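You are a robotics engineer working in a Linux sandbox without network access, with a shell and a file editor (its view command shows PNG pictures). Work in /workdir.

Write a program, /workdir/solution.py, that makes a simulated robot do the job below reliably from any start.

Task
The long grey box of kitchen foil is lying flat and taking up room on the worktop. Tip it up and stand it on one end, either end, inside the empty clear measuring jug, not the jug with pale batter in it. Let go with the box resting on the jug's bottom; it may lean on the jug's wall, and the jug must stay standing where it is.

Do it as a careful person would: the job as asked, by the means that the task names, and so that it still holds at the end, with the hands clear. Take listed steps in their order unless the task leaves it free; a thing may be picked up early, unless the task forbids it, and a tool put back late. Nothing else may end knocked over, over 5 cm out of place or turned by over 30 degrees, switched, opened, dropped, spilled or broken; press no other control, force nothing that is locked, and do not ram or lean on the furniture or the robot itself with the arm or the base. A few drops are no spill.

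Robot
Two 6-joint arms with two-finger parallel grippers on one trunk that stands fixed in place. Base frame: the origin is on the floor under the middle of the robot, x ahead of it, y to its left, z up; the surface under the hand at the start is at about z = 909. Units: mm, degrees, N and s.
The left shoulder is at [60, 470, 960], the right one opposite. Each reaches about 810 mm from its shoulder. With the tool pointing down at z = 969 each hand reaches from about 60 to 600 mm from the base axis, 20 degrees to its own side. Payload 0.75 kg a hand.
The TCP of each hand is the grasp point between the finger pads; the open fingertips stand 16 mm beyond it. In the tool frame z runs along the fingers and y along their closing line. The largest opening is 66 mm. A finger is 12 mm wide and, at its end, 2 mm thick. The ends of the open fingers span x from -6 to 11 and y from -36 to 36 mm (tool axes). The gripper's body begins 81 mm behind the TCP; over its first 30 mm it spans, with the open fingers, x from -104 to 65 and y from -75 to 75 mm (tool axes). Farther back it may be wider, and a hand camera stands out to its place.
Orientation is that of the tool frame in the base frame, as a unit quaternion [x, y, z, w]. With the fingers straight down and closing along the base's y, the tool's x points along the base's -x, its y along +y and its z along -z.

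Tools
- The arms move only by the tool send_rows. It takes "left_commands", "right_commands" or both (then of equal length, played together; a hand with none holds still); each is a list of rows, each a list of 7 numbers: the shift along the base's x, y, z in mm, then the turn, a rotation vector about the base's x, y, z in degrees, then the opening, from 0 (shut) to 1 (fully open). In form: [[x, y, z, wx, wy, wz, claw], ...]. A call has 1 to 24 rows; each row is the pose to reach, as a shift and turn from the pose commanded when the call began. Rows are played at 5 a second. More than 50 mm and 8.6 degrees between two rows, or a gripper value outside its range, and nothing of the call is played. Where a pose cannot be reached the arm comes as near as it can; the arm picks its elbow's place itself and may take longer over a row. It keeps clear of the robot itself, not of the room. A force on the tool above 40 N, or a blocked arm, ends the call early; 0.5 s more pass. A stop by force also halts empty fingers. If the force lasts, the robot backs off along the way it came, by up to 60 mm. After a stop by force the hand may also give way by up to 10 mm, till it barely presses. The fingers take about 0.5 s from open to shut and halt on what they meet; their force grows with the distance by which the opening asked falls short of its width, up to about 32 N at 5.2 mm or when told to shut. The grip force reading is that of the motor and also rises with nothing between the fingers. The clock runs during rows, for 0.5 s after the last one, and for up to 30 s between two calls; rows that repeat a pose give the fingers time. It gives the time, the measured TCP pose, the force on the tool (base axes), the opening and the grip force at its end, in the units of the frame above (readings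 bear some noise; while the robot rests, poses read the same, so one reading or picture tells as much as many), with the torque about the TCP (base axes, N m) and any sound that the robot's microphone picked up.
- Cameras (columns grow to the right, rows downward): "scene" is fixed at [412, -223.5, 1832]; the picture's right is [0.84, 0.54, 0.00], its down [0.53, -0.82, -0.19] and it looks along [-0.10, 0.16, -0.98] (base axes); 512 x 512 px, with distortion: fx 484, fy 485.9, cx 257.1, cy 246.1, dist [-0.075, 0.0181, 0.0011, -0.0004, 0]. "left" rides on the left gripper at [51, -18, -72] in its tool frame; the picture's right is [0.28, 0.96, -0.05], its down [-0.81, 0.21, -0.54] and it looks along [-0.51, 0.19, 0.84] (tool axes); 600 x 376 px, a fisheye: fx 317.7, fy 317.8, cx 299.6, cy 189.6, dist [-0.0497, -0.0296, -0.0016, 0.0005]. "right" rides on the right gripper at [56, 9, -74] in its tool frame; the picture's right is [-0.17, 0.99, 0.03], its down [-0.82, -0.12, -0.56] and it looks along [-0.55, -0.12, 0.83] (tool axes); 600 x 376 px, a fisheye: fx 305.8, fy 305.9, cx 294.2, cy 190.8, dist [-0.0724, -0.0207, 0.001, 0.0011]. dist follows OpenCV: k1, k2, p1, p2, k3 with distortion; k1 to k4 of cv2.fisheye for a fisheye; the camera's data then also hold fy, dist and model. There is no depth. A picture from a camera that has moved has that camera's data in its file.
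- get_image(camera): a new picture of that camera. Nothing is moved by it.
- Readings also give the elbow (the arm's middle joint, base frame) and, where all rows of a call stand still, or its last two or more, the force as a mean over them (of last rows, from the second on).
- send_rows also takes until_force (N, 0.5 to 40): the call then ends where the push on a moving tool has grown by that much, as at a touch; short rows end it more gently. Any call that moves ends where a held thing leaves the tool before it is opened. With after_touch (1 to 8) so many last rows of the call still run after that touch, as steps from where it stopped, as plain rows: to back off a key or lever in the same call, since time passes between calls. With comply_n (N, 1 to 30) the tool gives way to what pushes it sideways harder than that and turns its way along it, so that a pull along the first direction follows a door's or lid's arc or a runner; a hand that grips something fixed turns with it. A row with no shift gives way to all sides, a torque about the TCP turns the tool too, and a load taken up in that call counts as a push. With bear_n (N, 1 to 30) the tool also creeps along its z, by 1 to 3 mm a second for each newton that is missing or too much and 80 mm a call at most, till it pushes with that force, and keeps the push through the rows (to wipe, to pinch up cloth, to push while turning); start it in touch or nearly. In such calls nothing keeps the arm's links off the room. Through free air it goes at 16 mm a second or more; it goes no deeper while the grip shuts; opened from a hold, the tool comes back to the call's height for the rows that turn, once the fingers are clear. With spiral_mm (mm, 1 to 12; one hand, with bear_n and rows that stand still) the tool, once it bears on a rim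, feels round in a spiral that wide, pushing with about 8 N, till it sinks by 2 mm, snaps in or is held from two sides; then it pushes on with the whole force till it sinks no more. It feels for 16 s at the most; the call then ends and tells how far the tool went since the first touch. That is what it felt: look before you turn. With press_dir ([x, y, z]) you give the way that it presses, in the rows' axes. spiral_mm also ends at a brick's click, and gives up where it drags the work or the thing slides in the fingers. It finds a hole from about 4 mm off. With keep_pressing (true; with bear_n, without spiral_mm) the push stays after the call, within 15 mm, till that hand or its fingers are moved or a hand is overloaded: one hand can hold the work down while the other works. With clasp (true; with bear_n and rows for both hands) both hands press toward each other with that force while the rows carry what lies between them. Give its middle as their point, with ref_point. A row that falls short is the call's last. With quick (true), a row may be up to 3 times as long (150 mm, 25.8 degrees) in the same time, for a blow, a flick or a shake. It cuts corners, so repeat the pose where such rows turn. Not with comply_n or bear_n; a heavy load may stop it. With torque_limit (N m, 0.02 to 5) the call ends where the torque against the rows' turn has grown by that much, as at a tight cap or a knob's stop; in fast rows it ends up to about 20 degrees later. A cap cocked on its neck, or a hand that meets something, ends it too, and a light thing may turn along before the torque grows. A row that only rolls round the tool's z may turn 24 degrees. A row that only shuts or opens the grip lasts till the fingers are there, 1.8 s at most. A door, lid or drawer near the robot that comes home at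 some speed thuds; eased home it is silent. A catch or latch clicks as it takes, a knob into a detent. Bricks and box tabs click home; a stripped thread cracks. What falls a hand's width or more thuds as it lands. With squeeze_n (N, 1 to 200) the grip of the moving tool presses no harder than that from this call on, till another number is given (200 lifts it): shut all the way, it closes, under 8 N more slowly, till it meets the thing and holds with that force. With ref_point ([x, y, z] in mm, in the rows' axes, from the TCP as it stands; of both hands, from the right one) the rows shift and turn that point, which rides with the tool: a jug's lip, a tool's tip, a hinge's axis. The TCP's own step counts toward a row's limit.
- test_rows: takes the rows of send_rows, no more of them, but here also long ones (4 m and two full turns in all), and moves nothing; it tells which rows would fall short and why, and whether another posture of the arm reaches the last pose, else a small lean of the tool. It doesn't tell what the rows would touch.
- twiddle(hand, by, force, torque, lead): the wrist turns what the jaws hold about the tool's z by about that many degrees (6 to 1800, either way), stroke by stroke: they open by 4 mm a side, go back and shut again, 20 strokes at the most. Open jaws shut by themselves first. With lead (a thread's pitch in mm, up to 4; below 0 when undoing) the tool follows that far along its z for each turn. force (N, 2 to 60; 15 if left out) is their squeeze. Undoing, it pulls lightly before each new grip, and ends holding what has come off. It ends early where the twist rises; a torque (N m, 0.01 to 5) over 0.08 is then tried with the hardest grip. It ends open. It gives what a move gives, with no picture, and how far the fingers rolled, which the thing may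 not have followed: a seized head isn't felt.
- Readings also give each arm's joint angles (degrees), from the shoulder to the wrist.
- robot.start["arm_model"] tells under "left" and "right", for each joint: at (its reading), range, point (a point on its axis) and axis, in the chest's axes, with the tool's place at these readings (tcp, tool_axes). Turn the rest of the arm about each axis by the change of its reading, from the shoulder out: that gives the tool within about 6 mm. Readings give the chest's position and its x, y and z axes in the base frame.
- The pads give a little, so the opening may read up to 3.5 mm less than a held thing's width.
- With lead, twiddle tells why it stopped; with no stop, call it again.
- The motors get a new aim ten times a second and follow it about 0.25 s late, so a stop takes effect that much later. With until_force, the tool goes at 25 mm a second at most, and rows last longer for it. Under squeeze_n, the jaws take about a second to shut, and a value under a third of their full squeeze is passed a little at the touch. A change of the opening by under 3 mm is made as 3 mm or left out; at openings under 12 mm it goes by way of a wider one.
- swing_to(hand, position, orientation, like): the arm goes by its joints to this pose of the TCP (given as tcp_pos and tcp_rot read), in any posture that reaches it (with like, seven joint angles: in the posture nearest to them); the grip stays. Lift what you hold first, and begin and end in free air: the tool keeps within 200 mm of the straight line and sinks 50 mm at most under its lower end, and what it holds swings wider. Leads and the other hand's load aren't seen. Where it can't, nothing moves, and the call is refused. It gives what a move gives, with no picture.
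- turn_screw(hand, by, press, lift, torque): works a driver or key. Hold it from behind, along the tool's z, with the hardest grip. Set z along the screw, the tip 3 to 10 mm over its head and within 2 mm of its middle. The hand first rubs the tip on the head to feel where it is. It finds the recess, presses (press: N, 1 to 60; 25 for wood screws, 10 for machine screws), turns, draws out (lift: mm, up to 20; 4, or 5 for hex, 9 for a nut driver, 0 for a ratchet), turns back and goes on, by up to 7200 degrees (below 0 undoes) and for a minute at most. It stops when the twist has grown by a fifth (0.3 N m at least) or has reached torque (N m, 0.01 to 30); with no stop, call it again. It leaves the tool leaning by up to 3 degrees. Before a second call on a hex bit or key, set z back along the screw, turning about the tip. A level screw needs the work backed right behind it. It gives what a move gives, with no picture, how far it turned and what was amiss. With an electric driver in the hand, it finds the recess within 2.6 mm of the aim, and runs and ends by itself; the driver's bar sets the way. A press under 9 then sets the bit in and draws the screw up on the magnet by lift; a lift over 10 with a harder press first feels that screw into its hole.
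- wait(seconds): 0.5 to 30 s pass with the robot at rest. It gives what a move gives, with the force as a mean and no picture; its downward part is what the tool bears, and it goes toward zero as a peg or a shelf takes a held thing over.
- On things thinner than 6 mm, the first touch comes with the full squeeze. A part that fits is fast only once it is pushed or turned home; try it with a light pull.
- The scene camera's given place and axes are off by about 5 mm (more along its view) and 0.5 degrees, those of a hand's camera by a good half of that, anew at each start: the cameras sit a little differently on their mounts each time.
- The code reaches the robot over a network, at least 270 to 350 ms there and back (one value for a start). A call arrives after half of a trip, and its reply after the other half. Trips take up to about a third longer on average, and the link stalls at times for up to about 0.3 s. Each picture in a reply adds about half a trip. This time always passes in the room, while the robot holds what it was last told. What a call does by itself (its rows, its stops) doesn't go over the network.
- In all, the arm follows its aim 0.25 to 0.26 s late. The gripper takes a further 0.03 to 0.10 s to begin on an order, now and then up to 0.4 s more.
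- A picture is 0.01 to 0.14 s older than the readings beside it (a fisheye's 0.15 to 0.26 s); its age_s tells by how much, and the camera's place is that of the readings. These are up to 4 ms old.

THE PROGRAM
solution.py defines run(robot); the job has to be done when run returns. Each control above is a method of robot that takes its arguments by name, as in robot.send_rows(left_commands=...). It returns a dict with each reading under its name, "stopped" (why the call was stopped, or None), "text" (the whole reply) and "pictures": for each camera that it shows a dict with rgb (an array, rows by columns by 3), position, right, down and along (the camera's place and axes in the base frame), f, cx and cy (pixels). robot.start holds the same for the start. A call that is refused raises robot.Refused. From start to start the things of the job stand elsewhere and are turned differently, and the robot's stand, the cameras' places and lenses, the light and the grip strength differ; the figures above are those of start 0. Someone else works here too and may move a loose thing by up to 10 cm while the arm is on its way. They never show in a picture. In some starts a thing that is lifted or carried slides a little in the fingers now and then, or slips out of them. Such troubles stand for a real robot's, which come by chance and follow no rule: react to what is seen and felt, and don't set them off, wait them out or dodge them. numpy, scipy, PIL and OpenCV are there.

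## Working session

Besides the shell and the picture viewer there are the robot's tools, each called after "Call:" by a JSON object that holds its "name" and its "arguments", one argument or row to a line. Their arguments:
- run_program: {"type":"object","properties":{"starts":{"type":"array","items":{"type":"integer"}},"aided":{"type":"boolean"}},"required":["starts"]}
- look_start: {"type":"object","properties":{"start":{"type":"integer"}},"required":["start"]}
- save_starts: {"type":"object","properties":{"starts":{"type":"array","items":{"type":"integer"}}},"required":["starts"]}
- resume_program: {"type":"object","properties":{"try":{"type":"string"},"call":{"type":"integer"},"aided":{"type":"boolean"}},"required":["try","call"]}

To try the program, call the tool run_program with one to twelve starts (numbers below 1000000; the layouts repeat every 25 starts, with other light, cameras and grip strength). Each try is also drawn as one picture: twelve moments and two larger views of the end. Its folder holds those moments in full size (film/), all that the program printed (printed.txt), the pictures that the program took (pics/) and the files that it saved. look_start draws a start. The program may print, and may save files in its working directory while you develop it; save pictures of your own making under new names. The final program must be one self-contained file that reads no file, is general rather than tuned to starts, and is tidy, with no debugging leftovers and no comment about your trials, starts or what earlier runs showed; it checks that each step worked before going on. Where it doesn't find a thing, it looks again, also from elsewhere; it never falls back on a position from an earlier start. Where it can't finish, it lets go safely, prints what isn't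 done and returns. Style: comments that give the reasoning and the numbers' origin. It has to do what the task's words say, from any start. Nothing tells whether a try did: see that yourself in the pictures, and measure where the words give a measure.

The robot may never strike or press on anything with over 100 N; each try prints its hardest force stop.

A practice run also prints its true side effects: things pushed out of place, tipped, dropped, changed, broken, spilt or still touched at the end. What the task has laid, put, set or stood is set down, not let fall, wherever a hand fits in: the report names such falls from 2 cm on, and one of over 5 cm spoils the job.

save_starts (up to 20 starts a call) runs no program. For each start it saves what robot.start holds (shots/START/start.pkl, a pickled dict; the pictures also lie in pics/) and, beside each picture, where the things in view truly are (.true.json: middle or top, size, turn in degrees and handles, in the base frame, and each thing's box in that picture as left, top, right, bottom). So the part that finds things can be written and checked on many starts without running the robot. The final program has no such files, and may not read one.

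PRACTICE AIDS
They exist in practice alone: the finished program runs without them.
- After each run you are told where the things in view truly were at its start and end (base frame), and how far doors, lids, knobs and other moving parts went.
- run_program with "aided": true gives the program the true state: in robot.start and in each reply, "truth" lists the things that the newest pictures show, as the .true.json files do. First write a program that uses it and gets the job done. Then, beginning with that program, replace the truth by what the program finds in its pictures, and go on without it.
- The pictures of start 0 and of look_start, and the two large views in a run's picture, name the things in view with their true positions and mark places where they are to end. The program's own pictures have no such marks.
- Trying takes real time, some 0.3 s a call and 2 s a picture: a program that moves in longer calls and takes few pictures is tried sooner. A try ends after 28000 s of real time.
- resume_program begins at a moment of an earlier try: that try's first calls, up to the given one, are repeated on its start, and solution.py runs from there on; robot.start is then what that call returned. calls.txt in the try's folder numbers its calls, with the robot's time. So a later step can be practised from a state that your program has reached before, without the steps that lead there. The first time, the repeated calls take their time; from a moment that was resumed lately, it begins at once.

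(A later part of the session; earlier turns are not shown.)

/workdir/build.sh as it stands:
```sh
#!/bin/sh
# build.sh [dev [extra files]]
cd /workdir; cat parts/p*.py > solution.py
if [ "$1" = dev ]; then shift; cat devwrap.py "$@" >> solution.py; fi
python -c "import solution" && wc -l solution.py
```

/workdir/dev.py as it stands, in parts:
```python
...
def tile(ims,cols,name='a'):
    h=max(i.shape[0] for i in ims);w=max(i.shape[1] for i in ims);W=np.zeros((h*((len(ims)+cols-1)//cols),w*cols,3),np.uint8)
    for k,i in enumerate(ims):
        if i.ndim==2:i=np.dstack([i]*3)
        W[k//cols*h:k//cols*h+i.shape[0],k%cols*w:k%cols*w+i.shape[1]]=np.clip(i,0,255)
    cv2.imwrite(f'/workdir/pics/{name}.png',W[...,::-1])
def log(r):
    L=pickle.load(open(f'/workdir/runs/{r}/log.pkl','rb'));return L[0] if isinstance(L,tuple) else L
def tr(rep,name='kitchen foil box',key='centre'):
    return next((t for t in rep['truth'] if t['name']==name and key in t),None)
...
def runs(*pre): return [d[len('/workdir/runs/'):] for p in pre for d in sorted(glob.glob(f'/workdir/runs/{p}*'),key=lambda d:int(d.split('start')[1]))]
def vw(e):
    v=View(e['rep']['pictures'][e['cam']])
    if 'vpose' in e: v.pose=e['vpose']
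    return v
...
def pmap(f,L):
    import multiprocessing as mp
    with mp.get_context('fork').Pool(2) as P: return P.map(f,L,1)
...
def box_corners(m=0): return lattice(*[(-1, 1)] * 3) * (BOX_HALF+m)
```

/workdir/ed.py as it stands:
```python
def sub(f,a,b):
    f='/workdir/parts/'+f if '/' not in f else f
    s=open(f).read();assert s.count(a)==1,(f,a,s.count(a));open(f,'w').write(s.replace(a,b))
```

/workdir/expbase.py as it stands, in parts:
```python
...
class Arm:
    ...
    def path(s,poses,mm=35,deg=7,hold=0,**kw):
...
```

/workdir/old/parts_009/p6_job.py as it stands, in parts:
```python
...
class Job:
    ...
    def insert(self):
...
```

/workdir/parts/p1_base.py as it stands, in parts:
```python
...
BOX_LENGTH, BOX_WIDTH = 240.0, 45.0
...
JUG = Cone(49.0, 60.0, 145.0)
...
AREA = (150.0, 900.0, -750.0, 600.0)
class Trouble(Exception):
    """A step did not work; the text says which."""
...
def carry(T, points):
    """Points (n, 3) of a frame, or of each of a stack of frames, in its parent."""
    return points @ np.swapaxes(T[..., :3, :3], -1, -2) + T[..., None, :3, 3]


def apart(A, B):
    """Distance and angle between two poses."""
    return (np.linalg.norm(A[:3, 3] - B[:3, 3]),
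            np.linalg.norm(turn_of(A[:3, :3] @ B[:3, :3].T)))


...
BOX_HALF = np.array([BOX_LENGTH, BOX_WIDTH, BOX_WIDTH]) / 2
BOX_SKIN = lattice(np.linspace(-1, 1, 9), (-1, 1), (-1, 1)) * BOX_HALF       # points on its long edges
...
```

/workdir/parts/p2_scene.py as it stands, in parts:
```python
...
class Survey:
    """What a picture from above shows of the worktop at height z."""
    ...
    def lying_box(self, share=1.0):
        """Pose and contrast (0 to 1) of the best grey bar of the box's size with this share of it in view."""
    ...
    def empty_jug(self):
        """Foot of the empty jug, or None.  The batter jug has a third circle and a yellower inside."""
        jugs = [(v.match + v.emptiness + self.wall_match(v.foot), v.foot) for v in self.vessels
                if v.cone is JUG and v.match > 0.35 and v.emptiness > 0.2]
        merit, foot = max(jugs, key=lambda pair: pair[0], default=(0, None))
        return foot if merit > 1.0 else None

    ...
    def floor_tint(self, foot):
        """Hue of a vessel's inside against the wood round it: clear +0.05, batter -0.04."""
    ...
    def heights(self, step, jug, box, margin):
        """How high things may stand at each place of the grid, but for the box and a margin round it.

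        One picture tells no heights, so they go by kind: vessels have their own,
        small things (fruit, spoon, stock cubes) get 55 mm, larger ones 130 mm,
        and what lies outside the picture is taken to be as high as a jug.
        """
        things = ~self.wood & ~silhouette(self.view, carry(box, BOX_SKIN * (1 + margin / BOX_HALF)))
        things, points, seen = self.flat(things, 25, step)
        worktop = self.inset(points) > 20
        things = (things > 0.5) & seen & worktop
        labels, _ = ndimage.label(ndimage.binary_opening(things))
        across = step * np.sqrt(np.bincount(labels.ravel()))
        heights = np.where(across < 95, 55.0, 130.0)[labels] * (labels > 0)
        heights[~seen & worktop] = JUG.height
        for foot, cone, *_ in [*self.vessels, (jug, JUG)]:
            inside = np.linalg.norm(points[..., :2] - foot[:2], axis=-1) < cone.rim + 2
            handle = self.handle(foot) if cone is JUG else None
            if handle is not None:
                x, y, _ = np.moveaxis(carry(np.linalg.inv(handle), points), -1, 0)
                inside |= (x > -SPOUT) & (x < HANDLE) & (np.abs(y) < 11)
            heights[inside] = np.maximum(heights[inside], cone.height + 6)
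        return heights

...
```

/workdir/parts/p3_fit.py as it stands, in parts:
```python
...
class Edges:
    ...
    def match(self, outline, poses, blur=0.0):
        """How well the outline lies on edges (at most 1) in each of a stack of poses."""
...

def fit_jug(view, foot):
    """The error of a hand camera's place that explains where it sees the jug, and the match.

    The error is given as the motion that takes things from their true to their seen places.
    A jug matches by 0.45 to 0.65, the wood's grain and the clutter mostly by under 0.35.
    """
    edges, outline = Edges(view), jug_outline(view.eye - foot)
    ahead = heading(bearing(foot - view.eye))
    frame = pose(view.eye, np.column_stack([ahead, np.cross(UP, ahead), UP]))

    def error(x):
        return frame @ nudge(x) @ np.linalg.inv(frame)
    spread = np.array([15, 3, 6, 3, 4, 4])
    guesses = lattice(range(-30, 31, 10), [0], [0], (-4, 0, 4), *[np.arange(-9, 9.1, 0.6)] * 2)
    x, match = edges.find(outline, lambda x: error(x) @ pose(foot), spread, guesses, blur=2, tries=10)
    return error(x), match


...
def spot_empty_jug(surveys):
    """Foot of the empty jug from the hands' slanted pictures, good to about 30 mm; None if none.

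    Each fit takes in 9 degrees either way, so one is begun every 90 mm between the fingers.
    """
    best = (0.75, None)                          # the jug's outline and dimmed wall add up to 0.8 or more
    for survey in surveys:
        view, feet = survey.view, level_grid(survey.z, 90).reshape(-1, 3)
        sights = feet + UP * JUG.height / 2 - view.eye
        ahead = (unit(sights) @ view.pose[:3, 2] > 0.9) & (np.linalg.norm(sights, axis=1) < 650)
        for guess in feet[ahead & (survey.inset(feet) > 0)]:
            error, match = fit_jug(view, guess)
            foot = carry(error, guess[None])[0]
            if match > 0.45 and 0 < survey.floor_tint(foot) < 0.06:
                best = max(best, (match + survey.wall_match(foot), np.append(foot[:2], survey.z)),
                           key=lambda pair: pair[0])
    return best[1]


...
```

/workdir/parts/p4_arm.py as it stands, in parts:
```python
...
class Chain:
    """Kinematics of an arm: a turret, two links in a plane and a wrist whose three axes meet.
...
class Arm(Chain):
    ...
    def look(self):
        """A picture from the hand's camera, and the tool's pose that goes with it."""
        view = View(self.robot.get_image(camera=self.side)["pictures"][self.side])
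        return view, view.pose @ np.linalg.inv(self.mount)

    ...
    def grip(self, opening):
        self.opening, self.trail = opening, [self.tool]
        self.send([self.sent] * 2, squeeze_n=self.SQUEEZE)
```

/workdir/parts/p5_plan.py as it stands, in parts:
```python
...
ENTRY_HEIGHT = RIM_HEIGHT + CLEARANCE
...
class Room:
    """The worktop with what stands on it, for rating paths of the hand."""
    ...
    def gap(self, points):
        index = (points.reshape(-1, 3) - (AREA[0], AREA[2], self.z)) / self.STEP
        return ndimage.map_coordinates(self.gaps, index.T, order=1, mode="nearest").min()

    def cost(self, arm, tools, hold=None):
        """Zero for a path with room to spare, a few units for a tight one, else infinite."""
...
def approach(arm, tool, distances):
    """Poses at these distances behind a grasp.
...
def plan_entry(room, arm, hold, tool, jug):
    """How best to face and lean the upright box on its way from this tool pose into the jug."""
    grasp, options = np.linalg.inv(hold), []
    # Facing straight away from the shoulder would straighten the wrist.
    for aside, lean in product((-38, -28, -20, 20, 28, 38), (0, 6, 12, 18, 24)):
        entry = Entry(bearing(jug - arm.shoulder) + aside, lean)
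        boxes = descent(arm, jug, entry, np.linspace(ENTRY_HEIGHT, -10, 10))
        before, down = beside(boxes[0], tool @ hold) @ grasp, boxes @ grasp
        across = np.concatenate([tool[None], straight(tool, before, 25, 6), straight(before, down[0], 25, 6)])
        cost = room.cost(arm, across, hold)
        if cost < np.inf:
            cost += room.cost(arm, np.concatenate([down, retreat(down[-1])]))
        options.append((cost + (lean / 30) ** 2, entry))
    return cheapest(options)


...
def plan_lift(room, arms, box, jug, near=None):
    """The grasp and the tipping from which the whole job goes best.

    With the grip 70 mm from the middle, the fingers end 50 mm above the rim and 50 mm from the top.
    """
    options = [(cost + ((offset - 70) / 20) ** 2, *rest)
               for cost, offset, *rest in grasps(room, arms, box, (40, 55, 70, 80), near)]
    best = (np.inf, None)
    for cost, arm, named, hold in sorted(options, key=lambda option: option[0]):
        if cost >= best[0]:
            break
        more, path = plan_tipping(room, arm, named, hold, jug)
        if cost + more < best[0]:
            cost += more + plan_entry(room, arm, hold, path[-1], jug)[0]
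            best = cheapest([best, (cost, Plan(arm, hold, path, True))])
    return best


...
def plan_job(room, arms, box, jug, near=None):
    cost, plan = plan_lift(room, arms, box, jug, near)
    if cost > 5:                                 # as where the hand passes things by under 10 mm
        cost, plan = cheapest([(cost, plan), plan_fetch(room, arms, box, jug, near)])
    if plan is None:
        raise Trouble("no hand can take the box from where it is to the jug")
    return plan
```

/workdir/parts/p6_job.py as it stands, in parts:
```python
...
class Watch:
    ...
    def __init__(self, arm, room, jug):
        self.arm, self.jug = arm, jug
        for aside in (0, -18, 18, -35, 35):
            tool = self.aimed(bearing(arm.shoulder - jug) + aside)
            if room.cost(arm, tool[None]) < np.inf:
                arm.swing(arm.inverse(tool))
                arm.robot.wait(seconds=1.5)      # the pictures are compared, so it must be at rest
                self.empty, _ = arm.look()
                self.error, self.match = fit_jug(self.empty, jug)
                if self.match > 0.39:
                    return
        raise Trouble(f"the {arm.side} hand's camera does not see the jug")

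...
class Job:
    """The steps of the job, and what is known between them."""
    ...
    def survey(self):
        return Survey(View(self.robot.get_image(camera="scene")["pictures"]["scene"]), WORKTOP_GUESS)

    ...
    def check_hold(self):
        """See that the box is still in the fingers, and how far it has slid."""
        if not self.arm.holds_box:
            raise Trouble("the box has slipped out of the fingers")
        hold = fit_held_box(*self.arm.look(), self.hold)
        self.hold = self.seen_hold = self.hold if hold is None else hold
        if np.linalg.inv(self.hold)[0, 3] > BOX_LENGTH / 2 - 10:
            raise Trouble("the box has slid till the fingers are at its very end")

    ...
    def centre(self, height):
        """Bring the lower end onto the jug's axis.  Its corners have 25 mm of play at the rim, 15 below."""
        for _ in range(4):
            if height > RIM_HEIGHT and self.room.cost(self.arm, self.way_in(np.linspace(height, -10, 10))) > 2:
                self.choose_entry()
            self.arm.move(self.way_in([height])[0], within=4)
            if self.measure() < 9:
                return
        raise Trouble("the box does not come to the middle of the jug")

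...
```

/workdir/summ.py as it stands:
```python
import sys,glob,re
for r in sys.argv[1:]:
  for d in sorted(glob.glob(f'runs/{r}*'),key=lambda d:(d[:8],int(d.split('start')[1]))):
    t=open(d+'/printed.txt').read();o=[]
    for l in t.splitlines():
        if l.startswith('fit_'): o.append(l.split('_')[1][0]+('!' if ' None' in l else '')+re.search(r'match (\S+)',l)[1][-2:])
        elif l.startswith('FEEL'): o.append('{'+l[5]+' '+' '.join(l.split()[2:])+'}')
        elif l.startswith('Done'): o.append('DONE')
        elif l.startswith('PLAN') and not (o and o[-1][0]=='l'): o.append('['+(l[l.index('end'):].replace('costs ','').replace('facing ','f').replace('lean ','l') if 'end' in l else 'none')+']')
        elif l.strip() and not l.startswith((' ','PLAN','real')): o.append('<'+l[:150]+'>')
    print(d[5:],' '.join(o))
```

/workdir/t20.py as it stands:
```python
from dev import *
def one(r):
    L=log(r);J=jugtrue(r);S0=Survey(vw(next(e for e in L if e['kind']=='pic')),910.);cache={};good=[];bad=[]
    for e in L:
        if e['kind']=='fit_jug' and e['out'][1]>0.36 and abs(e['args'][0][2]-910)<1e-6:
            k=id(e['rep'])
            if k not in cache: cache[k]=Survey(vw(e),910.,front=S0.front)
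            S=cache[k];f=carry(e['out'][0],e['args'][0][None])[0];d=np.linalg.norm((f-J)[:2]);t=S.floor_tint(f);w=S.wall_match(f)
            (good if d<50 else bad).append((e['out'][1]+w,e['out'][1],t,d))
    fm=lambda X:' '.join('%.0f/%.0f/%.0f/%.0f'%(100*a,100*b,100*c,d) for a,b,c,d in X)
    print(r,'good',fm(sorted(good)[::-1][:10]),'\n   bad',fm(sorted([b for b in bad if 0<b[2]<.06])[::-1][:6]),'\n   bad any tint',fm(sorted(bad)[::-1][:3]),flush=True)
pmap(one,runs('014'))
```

```bash
cd /workdir && python - <<'EOF'
from ed import sub
sub('/workdir/t20.py',"k=id(e['rep'])","k=e['vpose'].tobytes()")
sub('/workdir/t20.py',"cache[k]=Survey(vw(e),910.","cache[k]=Survey(vw(min((p for p in L if p['kind']=='pic'),key=lambda p:np.abs(np.array(p['rep']['pictures'][p['cam']]['position'])-e['vpose'][:3,3]).sum())),910.")
EOF
python t20.py
```

```text
014_start5 good 89/56/2/21 85/53/2/25 77/41/4/21 76/44/2/8 75/38/3/33 73/37/3/31 71/38/4/23 71/44/2/32 70/41/4/27 
   bad 62/51/0/381 55/38/2/56 54/45/2/60 53/45/2/458 52/41/0/389 52/39/0/365 
   bad any tint 89/45/14/356 86/41/14/344 62/51/0/381
014_start12 good 98/60/1/11 98/51/0/36 97/51/0/36 89/46/2/12 81/40/2/19 81/52/1/22 77/44/1/48 67/44/1/12 51/44/1/22 
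   bad 46/47/1/398 45/40/1/382 
   bad any tint 46/47/1/398 45/40/1/382 42/38/14/310
014_start7 good 91/51/1/5 90/52/1/9 90/53/3/23 90/47/1/12 89/54/-0/5 88/53/-0/5 87/51/3/23 87/53/-0/5 87/49/3/24 86/52/-0/3 
   bad 65/36/3/456 52/42/0/411 51/43/0/408 51/43/1/406 50/45/1/402 49/46/1/399 
   bad any tint 65/36/3/456 61/36/-4/440 54/46/-4/450
014_start13 good 90/58/2/34 88/49/2/39 85/48/1/30 83/46/1/24 78/47/1/26 75/37/2/47 68/45/2/33 67/50/2/25 60/38/1/37 57/40/2/34 
   bad 57/44/0/364 
   bad any tint 85/45/7/501 84/45/6/500 60/64/-76/192
014_start16 good 89/46/3/19 86/37/2/18 86/37/3/19 85/37/3/17 84/36/3/19 82/37/4/23 82/48/3/24 81/40/2/19 79/36/4/24 79/37/4/24 
   bad 39/45/0/623 23/37/5/93 
   bad any tint 68/43/-2/461 67/42/-2/463 67/43/-2/463
014_start19 good 92/44/4/10 91/45/4/4 91/47/4/4 90/43/4/10 90/45/4/4 90/43/4/9 85/44/2/19 85/45/2/17 85/44/2/21 84/43/2/16 
   bad 46/43/0/409 45/44/0/406 45/45/0/409 45/45/0/407 44/43/0/405 43/43/0/409 
   bad any tint 80/45/-1/517 78/43/-0/516 77/40/-1/522
```

```bash
cd /workdir && python - <<'EOF'
from ed import sub
sub('p3_fit.py','''def fit_jug(view, foot):
    """The error of a hand camera's place that explains where it sees the jug, and the match.

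    The error is given as the motion that takes things from their true to their seen places.
    A jug matches by 0.45 to 0.65, the wood's grain and the clutter mostly by under 0.35.
    """''','''JUG_MATCH = 0.39                                 # a jug gives 0.45 to 0.65, grain and clutter mostly under 0.35


def fit_jug(view, foot):
    """The error of a hand camera's place that explains where it sees the jug, and the match.

    The error is given as the motion that takes things from their true to their seen places.
    """''')
sub('p3_fit.py',"if match > 0.45 and 0 < survey.floor_tint(foot) < 0.06:","if match > JUG_MATCH and 0.005 < survey.floor_tint(foot) < 0.06:")
sub('p6_job.py',"if self.match > 0.39:","if self.match > JUG_MATCH:")
EOF
cat > x_trouble.py <<'EOF'

_M = {}
def _mode(s):
    x = next(t['centre'][0] for t in s.robot.start['truth'] if t['name'] == 'kitchen foil box' and 'centre' in t)
    return {501: 'A1', 467: 'A2', 437: 'B', 512: 'A3', 498: 'C', 524: 'D'}[int(x)]
def _once(s, m):
    if _mode(s) == m and not _M.get(m):
        _M[m] = 1; return True
_ce = Job.centre
def _c(s, h):
    _ce(s, h)
    if h == 85 and _once(s, 'A1'): raise Trouble('forced A1')
    if h == 85 and _once(s, 'D'):
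        def bad(): raise Trouble('forced retrace')
        s.arm.retrace = bad; raise Trouble('forced D')
Job.centre = _c
_me = Job.measure
def _m(s):
    if _once(s, 'A2'): raise Trouble('forced A2')
    return _me(s)
Job.measure = _m
_lo = Job.lower
def _l(s):
    _lo(s)
    if _once(s, 'A3'): raise Trouble('forced A3')
Job.lower = _l
_ch = Job.check_hold
def _h(s):
    if _once(s, 'C'): s.arm.grip(1.0); s.arm.grip(0.0)
    _ch(s)
    if _once(s, 'B'):
        def bad(): raise Trouble('forced retrace')
        s.arm.retrace = bad; raise Trouble('forced B')
Job.check_hold = _h
_lg = Job.let_go
def _g2(s):
    s.arm.look(); a = s.arm; _lg(s)
Job.let_go = _g2
EOF
./build.sh dev x_trouble.py
```

```text
1413 solution.py
```

Call:
{"name": "run_program", "arguments": {
  "starts": [5,12,13,16,7,19],
  "aided": true
}}

```text
start 5: the program ran to its end; ended at 170 s after 104 calls; force stops 0; side effects: none; picture: runs/015_start5/film.png
truly, at the start (base frame, mm): kitchen foil box middle [501.0, -170.0, 933.0], turned 69.0 degrees; measuring jug top [512.0, 115.0, 915.0], turned 89.0 degrees; measuring jug middle [512.0, 129.0, 983.0], turned 89.0 degrees; tumbler middle [637.0, -139.0, 959.0], turned 141.0 degrees; stock cubes box middle [508.0, -436.0, 936.0], turned 116.0 degrees; orange half middle [636.0, 106.0, 928.0], turned 124.0 degrees; batter jug middle [670.0, -319.0, 983.0], turned -91.0 degrees; dessert spoon middle [680.0, 182.0, 917.0], turned 72.0 degrees
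truly, at the end (base frame, mm): kitchen foil box middle [509.0, 119.0, 1035.0], turned -148.0 degrees; measuring jug top [512.0, 115.0, 915.0], turned 89.0 degrees; stock cubes box middle [508.0, -436.0, 936.0], turned 116.0 degrees; rice bowl middle [633.0, 367.0, 936.0], turned 102.0 degrees; empty drink can middle [248.0, -809.0, 968.0], turned 129.0 degrees; batter jug middle [670.0, -319.0, 983.0], turned -91.0 degrees; empty drink can middle [158.0, -806.0, 968.0], turned 89.0 degrees; measuring jug middle [512.0, 129.0, 983.0], turned 89.0 degrees
truly, parts that move: waffle iron switch slides from 0 (shut) to 2 (open) mm: -0 at the start, -0 to -0 on the way, -0 at the end; preparation unit top drawer slides from 0 (shut) to 420 (open) mm: 0 at the start, 0 to 0 on the way, 0 at the end

start 12: the program ran to its end; ended at 162 s after 94 calls; force stops 0; side effects: none; picture: runs/015_start12/film.png
truly, at the start (base frame, mm): kitchen foil box middle [467.0, -183.0, 937.0], turned 73.0 degrees; measuring jug top [476.0, 125.0, 918.0], turned 90.0 degrees; measuring jug middle [476.0, 139.0, 987.0], turned 90.0 degrees; stock cubes box middle [480.0, -413.0, 939.0], turned 137.0 degrees; orange half middle [593.0, -4.0, 932.0], turned 92.0 degrees; dessert spoon middle [602.0, 242.0, 920.0], turned 97.0 degrees; batter jug middle [649.0, -304.0, 987.0], turned -90.0 degrees; tumbler middle [675.0, -129.0, 964.0], turned 82.0 degrees; orange half middle [664.0, 126.0, 932.0], turned 42.0 degrees
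truly, at the end (base frame, mm): kitchen foil box middle [473.0, 127.0, 1038.0], turned -55.0 degrees; measuring jug top [476.0, 125.0, 918.0], turned 90.0 degrees; stock cubes box middle [480.0, -413.0, 939.0], turned 137.0 degrees; rice bowl middle [605.0, 378.0, 939.0], turned 116.0 degrees; empty drink can middle [242.0, -807.0, 970.0], turned 130.0 degrees; batter jug middle [649.0, -304.0, 987.0], turned -90.0 degrees; measuring jug middle [476.0, 139.0, 987.0], turned 90.0 degrees; dessert spoon middle [602.0, 242.0, 920.0], turned 97.0 degrees; cereal bowl middle [683.0, 516.0, 946.0], turned 90.0 degrees; empty drink can middle [152.0, -807.0, 970.0], turned 90.0 degrees; side plate middle [680.0, -574.0, 926.0], turned 90.0 degrees
truly, parts that move: waffle iron switch slides from 0 (shut) to 2 (open) mm: -0 at the start, -0 to -0 on the way, -0 at the end; preparation unit top drawer slides from 0 (shut) to 420 (open) mm: 0 at the start, 0 to 0 on the way, 0 at the end

start 13: the program ran to its end; ended at 170 s after 116 calls; force stops 0; side effects: none; picture: runs/015_start13/film.png
truly, at the start (base frame, mm): kitchen foil box middle [437.0, -262.0, 925.0], turned 71.0 degrees; measuring jug top [438.0, 52.0, 907.0], turned 89.0 degrees; measuring jug middle [439.0, 67.0, 975.0], turned 89.0 degrees; tumbler middle [569.0, -201.0, 951.0], turned 68.0 degrees; batter jug middle [598.0, -382.0, 975.0], turned -91.0 degrees; stock cubes box middle [430.0, -507.0, 928.0], turned 101.0 degrees; dessert spoon middle [604.0, 162.0, 909.0], turned 146.0 degrees; orange half middle [640.0, -77.0, 920.0], turned 122.0 degrees; orange half middle [649.0, 46.0, 920.0], turned 123.0 degrees; rice bowl middle [551.0, 293.0, 928.0],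 turned 42.0 degrees
truly, at the end (base frame, mm): kitchen foil box middle [491.0, -127.0, 1023.0], turned 167.0 degrees; measuring jug top [438.0, 52.0, 907.0], turned 89.0 degrees; stock cubes box middle [430.0, -507.0, 928.0], turned 101.0 degrees; batter jug middle [598.0, -382.0, 975.0], turned -91.0 degrees; rice bowl middle [551.0, 293.0, 928.0], turned 42.0 degrees; cereal bowl middle [658.0, 437.0, 934.0], turned 89.0 degrees; tumbler middle [569.0, -201.0, 951.0], turned 68.0 degrees; side plate middle [622.0, -653.0, 915.0], turned 89.0 degrees
truly, parts that move: waffle iron switch slides from 0 (shut) to 2 (open) mm: -0 at the start, -0 to -0 on the way, -0 at the end; waffle iron lid turns from 0 (shut) to 102 (open) degrees: -0 at the start, -0 to -0 on the way, -0 at the end

start 16: the program ran to its end; ended at 222 s after 133 calls; force stops 0; side effects: none; picture: runs/015_start16/film.png
truly, at the start (base frame, mm): kitchen foil box middle [512.0, -321.0, 928.0], turned 102.0 degrees; measuring jug top [543.0, -13.0, 910.0], turned 83.0 degrees; measuring jug middle [545.0, 1.0, 978.0], turned 83.0 degrees; stock cubes box middle [471.0, -547.0, 931.0], turned 67.0 degrees; orange half middle [685.0, -186.0, 923.0], turned 104.0 degrees; tumbler middle [703.0, -298.0, 954.0], turned 35.0 degrees; batter jug middle [662.0, -460.0, 978.0], turned -97.0 degrees
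truly, at the end (base frame, mm): kitchen foil box middle [546.0, -15.0, 1030.0], turned 152.0 degrees; measuring jug top [543.0, -13.0, 910.0], turned 83.0 degrees; stock cubes box middle [471.0, -547.0, 931.0], turned 67.0 degrees; batter jug middle [662.0, -460.0, 978.0], turned -97.0 degrees
truly, parts that move: waffle iron switch slides from 0 (shut) to 2 (open) mm: -0 at the start, -0 to -0 on the way, -0 at the end; bowl cupboard left door turns from 0 (shut) to 100 (open) degrees: 0 at the start, 0 to 0 on the way, 0 at the end; preparation unit top drawer slides from 0 (shut) to 420 (open) mm: 0 at the start, 0 to 0 on the way, 0 at the end

start 7: the program ran to its end; ended at 165 s after 112 calls; force stops 0; side effects: none; picture: runs/015_start7/film.png
truly, at the start (base frame, mm): kitchen foil box middle [498.0, -228.0, 939.0], turned 79.0 degrees; measuring jug top [467.0, 69.0, 921.0], turned 97.0 degrees; measuring jug middle [466.0, 84.0, 989.0], turned 97.0 degrees; orange half middle [581.0, -39.0, 934.0], turned 150.0 degrees; tumbler middle [633.0, -121.0, 963.0], turned 78.0 degrees; stock cubes box middle [541.0, -467.0, 942.0], turned 64.0 degrees; rice bowl middle [546.0, 319.0, 942.0], turned 61.0 degrees; dessert spoon middle [645.0, 214.0, 923.0], turned 122.0 degrees; orange half middle [654.0, 73.0, 934.0], turned 136.0 degrees; batter jug middle [688.0, -337.0, 989.0], turned -83.0 degrees
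truly, at the end (base frame, mm): kitchen foil box middle [528.0, -112.0, 1037.0], turned -105.0 degrees; measuring jug top [467.0, 69.0, 921.0], turned 97.0 degrees; stock cubes box middle [541.0, -467.0, 942.0], turned 64.0 degrees; rice bowl middle [546.0, 319.0, 942.0], turned 61.0 degrees; cereal bowl middle [629.0, 482.0, 948.0], turned 97.0 degrees; batter jug middle [688.0, -337.0, 989.0], turned -83.0 degrees
truly, parts that move: waffle iron switch slides from 0 (shut) to 2 (open) mm: -0 at the start, -0 to -0 on the way, -0 at the end

start 19: the program ran to its end; ended at 103 s after 65 calls; force stops 0; side effects: none; picture: runs/015_start19/film.png
truly, at the start (base frame, mm): kitchen foil box middle [524.0, -296.0, 926.0], turned 87.0 degrees; measuring jug top [535.0, 14.0, 907.0], turned 87.0 degrees; stock cubes box middle [507.0, -549.0, 928.0], turned 57.0 degrees; batter jug middle [680.0, -426.0, 976.0], turned -93.0 degrees; tumbler middle [710.0, -262.0, 953.0], turned 36.0 degrees; orange half middle [658.0, -141.0, 921.0], turned 51.0 degrees; measuring jug middle [536.0, 28.0, 976.0], turned 87.0 degrees; rice bowl middle [669.0, 213.0, 929.0], turned 115.0 degrees; cereal bowl middle [768.0, 390.0, 935.0], turned 87.0 degrees
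truly, at the end (base frame, mm): kitchen foil box middle [533.0, 16.0, 1028.0], turned 17.0 degrees; measuring jug top [535.0, 14.0, 907.0], turned 87.0 degrees; stock cubes box middle [507.0, -549.0, 928.0], turned 57.0 degrees; batter jug middle [680.0, -426.0, 976.0], turned -93.0 degrees
truly, parts that move: waffle iron switch slides from 0 (shut) to 2 (open) mm: -0 at the start, -0 to -0 on the way, -0 at the end; waffle iron lid turns from 0 (shut) to 102 (open) degrees: -0 at the start, -0 to -0 on the way, -0 at the end; preparation unit top drawer slides from 0 (shut) to 420 (open) mm: 0 at the start, 0 to 0 on the way, 0 at the end
```

```bash
cd /workdir
python summ.py 015 | cut -c1-900; grep -E "pic |FEEL|Setback" runs/015_start16/printed.txt | cut -c1-130 | awk '!(/pic/ && $4 $5 $6==p){print} /pic/{p=$4 $5 $6}'
```

```text
015_start5 [end -111 s 80 tilt 0 0.0 0.0 1.1 f33 l18] l96 l90 <Setback: the box is no longer where it was> [end -111 s 80 tilt 0 0.0 0.0 1.1 f33 l18] l96 l93 {F 9 10 7 7} h93 j65 h93 u61 u60 {F 9 8 10 8 9} u51 <Setback: forced A1> u!16 u!16 [end -111 s 80 tilt 0 0.0 0.0 1.1 f33 l18] l96 l94 {F 10 8 9 8} h91 j64 h93 u58 u59 u61 {F 8 9 11 4 8} u55 {T 11 10 2 0} u51 DONE
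015_start7 [end -100 s 80 tilt 0 0.0 0.0 0.4 f25 l12] l93 l94 {F 7 9 8 9} h92 <Setback: the box has slid till the fingers are at its very end> <Setback: no hand can take the box from where it is to the jug> <Setback: no hand can take the box from where it is to the jug> <Setback: no hand can take the box from where it is to the jug> <Setback: no hand can take the box from where it is to the jug> <Setback: no hand can take the box from where it is to the jug> <Not done: the foil box is not seen standing in the empty jug.>
015_start12 [end -108 s 80 tilt 0 0.0 0.0 0.9 f35 l18] l96 l78 <Setback: the box is no longer where it was> [end -108 s 80 tilt 0 0.0 0.0 0.8 f35 l12] l96 l94 {F 9 8 9 12} h92 j56 h95 <Setback: forced A2> u!21 u!22 [end -104 s 80 tilt 0 0.0 0.0 0.8 f35 l12] l95 l94 {F 10 7 10 8} h92 j59 h93 u62 u62 {F 16 2 8 6 14} u61 {T 6 8 5 -0 -0} u55 DONE
015_start13 [end -108 s 80 tilt 0 0.0 0.0 0.3 f25 l6] l86 l94 {F 8 9 8 9} h67 <Setback: forced B> <Setback while letting go: forced retrace> <Setback while letting go: forced retrace> {T 6 6 10 9 5 -0 0} <Setback: no hand can take the box from where it is to the jug> <Setback: no hand can take the box from where it is to the jug> <Setback: no hand can take the box from where it is to the jug> <Setback: no hand can take the box from where it is to the jug> <Setback: no hand can take the box from where it is to the jug> <Not done: the foil box is not seen standing in the empty jug.>
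015_start16 [end 104 s 80 tilt 0 0.0 0.0 0.4 f62 l6] l95 l95 {F 10 8 9 8} h68 j55 h94 <Setback: the box has slid till the fingers are at its very end> u!04 u!08 [end 104 s 80 tilt 0 0.0 0.0 0.4 f62 l6] l95 l94 {F 9 9 9 9} h86 j54 h92 u66 u62 {F 13 10 7 11} u59 {T 8 6 -0 1} <Setback: forced A3> u!13 u!08 [end 104 s 80 tilt 0 0.0 0.0 0.4 f62 l6] l95 l95 {F 8 8 9 8} h92 j55 h93 u67 u62 {F 12 8 9 6} u59 u67 u55 {T 8 4 1 0} u52 DONE
015_start19 [end 88 s 80 tilt 0 0.0 0.0 0.5 f65 l6] l95 l83 <Setback: the box is no longer where it was> [end -92 s 70 tilt 0 0.1 0.3 1.0 f17 l6] l91 l94 {F 10 8 7 11} h88 j57 h94 u57 u59 {F 9 8 12 11} u47 <Setback: forced D> <Setback while letting go: forced retrace> <Setback while letting go: forced retrace> {T 8 6 15 6 5 9 11 8 9 1 -1} u54 DONE
  pic 0 scene ([512.0, -321.0, 928.0], 102.0, 0, [906.0, 951.0])
FEEL False 10 8 9 8
  pic 14 right ([512.0, -321.0, 929.0], 103.0, 0, [906.0, 951.0])
  pic 16 right ([508.0, -255.0, 1038.0], 95.0, 88, [917.0, 1159.0])
  pic 22 right ([522.0, -168.0, 1215.0], -123.0, 100, [1093.0, 1338.0])
Setback: the box has slid till the fingers are at its very end
  pic 25 right ([513.0, -322.0, 928.0], 102.0, 0, [906.0, 951.0])
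FEEL False 9 9 9 9
  pic 45 right ([513.0, -322.0, 929.0], 103.0, 0, [906.0, 951.0])
  pic 47 right ([505.0, -262.0, 1063.0], -107.0, 98, [941.0, 1185.0])
  pic 50 left ([505.0, -263.0, 1063.0], -107.0, 98, [941.0, 1185.0])
  pic 53 right ([515.0, -179.0, 1209.0], -136.0, 96, [1086.0, 1331.0])
  pic 56 left ([545.0, -37.0, 1217.0], -131.0, 97, [1095.0, 1340.0])
  pic 59 left ([537.0, -20.0, 1191.0], -123.0, 95, [1070.0, 1313.0])
FEEL False 13 10 7 11
  pic 67 left ([541.0, -17.0, 1116.0], -87.0, 92, [995.0, 1237.0])
FEEL True 8 6 -0 1
Setback: forced A3
  pic 75 right ([513.0, -334.0, 929.0], 102.0, 0, [906.0, 951.0])
  pic 77 left ([513.0, -334.0, 928.0], 102.0, 0, [906.0, 951.0])
FEEL False 8 8 9 8
  pic 95 right ([513.0, -334.0, 929.0], 102.0, 0, [906.0, 951.0])
  pic 97 right ([505.0, -284.0, 1071.0], -132.0, 92, [950.0, 1192.0])
  pic 103 right ([517.0, -180.0, 1206.0], -128.0, 97, [1084.0, 1328.0])
  pic 106 left ([546.0, -38.0, 1215.0], -128.0, 97, [1093.0, 1338.0])
  pic 109 left ([538.0, -22.0, 1188.0], -118.0, 95, [1066.0, 1310.0])
FEEL False 12 8 9 6
  pic 116 left ([542.0, -21.0, 1110.0], -86.0, 92, [989.0, 1232.0])
  pic 119 left ([537.0, -14.0, 1123.0], -69.0, 94, [1001.0, 1245.0])
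  pic 122 left ([542.0, -18.0, 1112.0], -96.0, 92, [991.0, 1233.0])
FEEL True 8 4 1 0
  pic 129 right ([545.0, -15.0, 1030.0], -83.0, 90, [910.0, 1150.0])
  pic 131 left ([546.0, -15.0, 1030.0], 152.0, 90, [910.0, 1150.0])
```

```bash
cd /workdir && cat > t21.py <<'EOF'
from dev import *
for r in runs(*sys.argv[1:]):
    o=[];big=False
    for e in log(r):
        if e['kind']=='fit_held_box':
            T=tr(e['rep']);tool_,H=e['args']
            s0=np.linalg.inv(H)[0,3];s1=None if e['out'] is None else np.linalg.inv(e['out'])[0,3]
            st=np.linalg.norm(tool_[:3,3]-T['centre'])
            o.append('%.0f>%s(true %.0f)'%(s0,'None' if s1 is None else '%.0f z%.0f r%.0f'%(s1,np.linalg.inv(e['out'])[2,3],apart(e['out'],H)[1]),st));big|=s1 is None or abs(s1-s0)>6 or apart(e['out'],H)[1]>6
    if big: print(r,*o)
EOF
python t21.py 008 009 012 013 014 015; grep -n -B3 -A3 "ODD" runs/012_start27/printed.txt | cut -c1-300
```

```text
008_start8 70>63 z6 r1(true 76) 63>72 z6 r1(true 75)
009_start19 80>84 z7 r1(true 84) 84>93 z6 r4(true 90) 80>81 z5 r1(true 80) 81>81 z5 r0(true 79) 80>85 z6 r2(true 85) 85>85 z6 r0(true 83) 80>81 z6 r1(true 81) 81>82 z6 r0(true 79) 80>84 z4 r3(true 84) 84>91 z3 r2(true 88)
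009_start34 80>90 z11 r3(true 94) 90>93 z10 r6(true 96)
012_start17 80>86 z9 r3(true 85) 86>87 z13 r2(true 86)
014_start16 70>74 z11 r10(true 76) 74>74 z11 r3(true 68)
015_start7 80>123 z3 r0(true 121)
015_start13 80>83 z7 r7(true 79)
015_start16 80>109 z22 r6(true 109) 109>112 z30 r4(true 106) 80>85 z5 r9(true 79) 85>91 z4 r0(true 81) 80>80 z4 r2(true 74) 80>87 z3 r1(true 79)
31-  send_rows r n3 t24.9 [451.6, -191.8, 934.4] [ 37.6  33.1  66.1  -5.3  89.4 149.2] F [-5.0, -3.4, 0.6] w 44.4  
32-  pic 14 right ([426.0, -271.0, 936.0], 70.0, 0, [914.0, 959.0])
33-  send_rows r n19 t28.6 [462.1, -161.9, 1036.0] [ 33.1  18.7  71.3  11.5  74.7 142.7] F [4.7, 3.4, 4.9] w 0.0 stopped in row 6 (right hand): the held thing left the tool; the commanded pose is now the measured one {'stopped in row 6 (right hand)': 'the held thing left the tool; the commanded pose
34:ODD ['time: 28.6', "right joints allow a turn about the tool's z of: [30.0, -310.0]", 'stopped in row 6 (right hand): the held thing left the tool; the commanded pose is now the measured one']
35-Setback: a move of the right arm ended early (stopped in row 6 (right hand): the held thing left the tool; the commanded pose is now the measured one)
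36-  send_rows r n3 t30.4 [462.1, -161.6, 1036.1] [ 33.1  18.7  71.3  11.6  74.6 142.7] F [4.4, 3.2, 4.4] w 66.1  
37-  send_rows r n7 t32.7 [451.0, -195.3, 1140.2] [ 29.5   7.4  70.1  13.8  76.8 139.6] F [0.7, 2.1, -7.7] w 66.1  
```

```bash
cd /workdir && python - <<'EOF'
from ed import sub
sub('p6_job.py','''        if np.linalg.inv(self.hold)[0, 3] > BOX_LENGTH / 2 - 10:
            raise Trouble("the box has slid till the fingers are at its very end")''','''        if (np.linalg.inv(self.hold)[:3, 3] > BOX_HALF - (10, 0, 0)).any():
            raise Trouble("the box has slid till the pads are at its very edge")''')
sub('p5_plan.py','''    With the grip 70 mm from the middle, the fingers end 50 mm above the rim and 50 mm from the top.
    """
    options = [(cost + ((offset - 70) / 20) ** 2, *rest)''','''    Gripped 70 mm from its middle, the box has 50 mm to slide and the fingers end 50 mm above the rim.
    """
    options = [(cost + abs(offset - 70) / 10, *rest)''')
sub('p5_plan.py','np.linspace(ENTRY_HEIGHT, -10, 10)','np.linspace(ENTRY_HEIGHT, 0, 10)')
sub('p6_job.py','np.linspace(height, -10, 10)','np.linspace(height, 0, 10)')
EOF
cat > t22.py <<'EOF'
from dev import *
def one(r):
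    L=log(r);d=L[0]['rep'];e=next(e for e in L if e['kind']=='pic' and e['cam']=='scene')
    S=Survey(vw(e),910.);j=S.empty_jug();B,c=S.lying_box();room=Room(S,j,B,9);arms=[Chain(d,k) for k in ('right','left')]
    c,g=plan_lift(room,arms,B,j);G=np.linalg.inv(g.hold);c2,e=plan_entry(room,g.arm,g.hold,g.path[-1],j)
    return '%s: %.1f s%.0f t%.0f e%.1f l%d'%(r[9:],c,G[0,3],np.degrees(np.arcsin(-G[0,2])),c2,e.lean)
rr={int(r.split('start')[1])%25:r for r in runs(*sys.argv[1:])};print(*pmap(one,[rr[k] for k in sorted(rr)]),sep=' | ')
EOF
python t22.py 008 009 012
```

```text
0: 1.0 s70 t-0 e0.2 l6 | 26: 1.1 s70 t-0 e0.2 l0 | 27: 6.2 s70 t10 e0.2 l6 | 28: 1.1 s70 t10 e0.0 l0 | 29: 1.6 s70 t-0 e0.9 l12 | 30: 1.9 s70 t-0 e1.0 l18 | 31: 1.3 s70 t-0 e0.4 l6 | 32: 1.2 s70 t-0 e0.3 l12 | 33: 2.4 s70 t10 e0.4 l12 | 34: 1.9 s70 t-0 e1.0 l18 | 35: 1.1 s70 t-0 e0.4 l6 | 36: 1.4 s70 t-0 e0.3 l6 | 37: 1.8 s70 t-0 e0.9 l12 | 38: 1.1 s70 t-0 e0.2 l6 | 14: 1.1 s70 t-0 e0.2 l0 | 15: 1.1 s70 t-0 e0.4 l12 | 16: 1.1 s70 t-0 e0.4 l6 | 17: 1.0 s70 t-0 e0.2 l6 | 18: 1.8 s70 t-0 e1.0 l18 | 19: 1.2 s70 t-0 e0.5 l6
```

```bash
cd /workdir && python summ.py 012_start27 | cut -c1-300; cat > /tmp/a.py <<'EOF'
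import sys; sys.path.insert(0,'/workdir')
from dev import *
r='012_start27'
L=log(r);d=L[0]['rep'];e=next(e for e in L if e['kind']=='pic' and e['cam']=='scene')
S=Survey(vw(e),910.);j=S.empty_jug();B,c=S.lying_box();room=Room(S,j,B,9);arms=[Chain(d,k) for k in ('right','left')]
c,g=plan_lift(room,arms,B,j)
print(c,room.cost(g.arm,approach(g.arm,g.path[0],(0,25,55,110))),room.cost(g.arm,g.path),room.cost(g.arm,g.path,g.hold),[round(room.gap(carry(t@g.hold,BOX_SKIN))) for t in g.path],plan_job(room,arms,B,j).tips)
H=S.heights(room.STEP,j,B,9);im=np.dstack([255-H*1.3]*3).astype(np.uint8);im=cv2.resize(im,None,fx=3,fy=3,interpolation=cv2.INTER_NEAREST)
P=(carry(B,box_corners()[[0,2,6,4]])[:,:2]-(AREA[0],AREA[2]))/2+1;cv2.polylines(im,[P[:,::-1].round().astype(np.int32)],True,(255,0,0))
tile([S.view.rgb,im],2)
EOF
python /tmp/a.py
```

```text
012_start27 [end 72 s 80 tilt 10 0.0 4.8 0.2 f71 l6] l92 l92 {F 9 8 10 6} <ODD ['time: 28.6', "right joints allow a turn about the tool's z of: [30.0, -310.0]", 'stopped in row 6 (right hand): the held thing left the tool; th> <Setback: a move of the right arm ended early (stopped in row 6 (right ha
6.1774550531123875 0.0 0.033399027423586365 4.840000000000001 [-3, -3, -3, -3, -3, -3, -3, 2, 10, 18, 26, 35, 43, 52, 61, 70, 80, 89, 99] True
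```

View /workdir/pics/a.png

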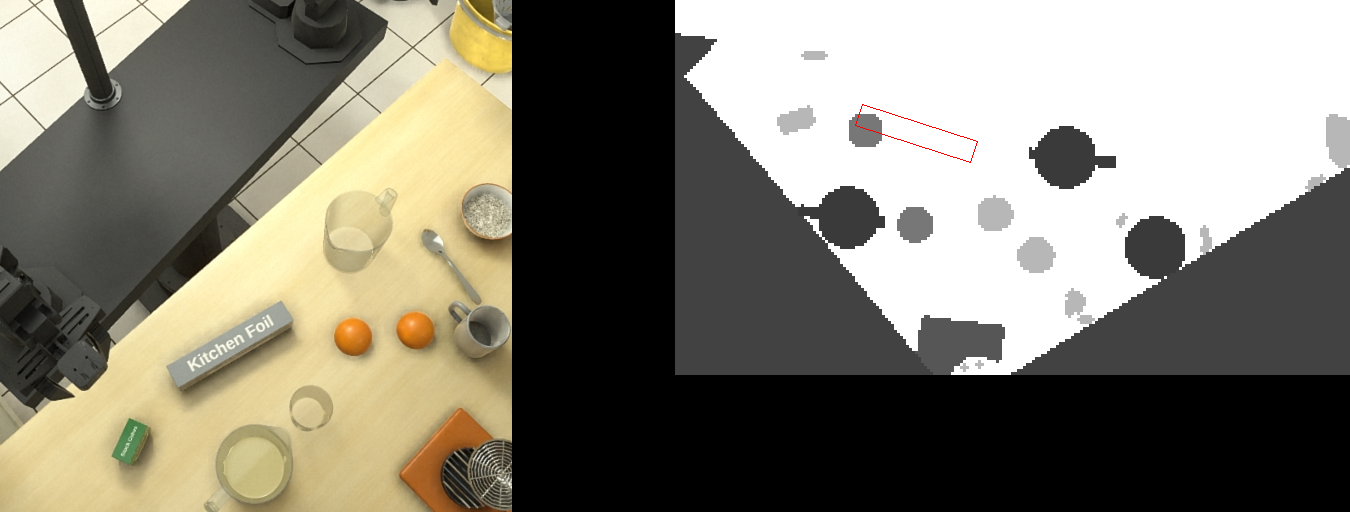

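```bash
cd /workdir && python - <<'EOF'
from ed import sub
sub('p2_scene.py','''        for foot, cone, *_ in [*self.vessels, (jug, JUG)]:
''','''        for foot, cone, *_ in [*self.vessels, (jug, JUG)]:
            if (np.abs(carry(np.linalg.inv(box), foot[None])) < BOX_HALF + 15).all():
                continue                         # the box's own shadow can look like a rim
''')
EOF
python /tmp/a.py; ./build.sh dev
```

```text
1.031551402023986 0.0 0.0 0.0 [77, 76, 76, 76, 75, 74, 73, 72, 70, 69, 68, 66, 65, 64, 64, 64, 64, 64, 64] True
1377 solution.py
```

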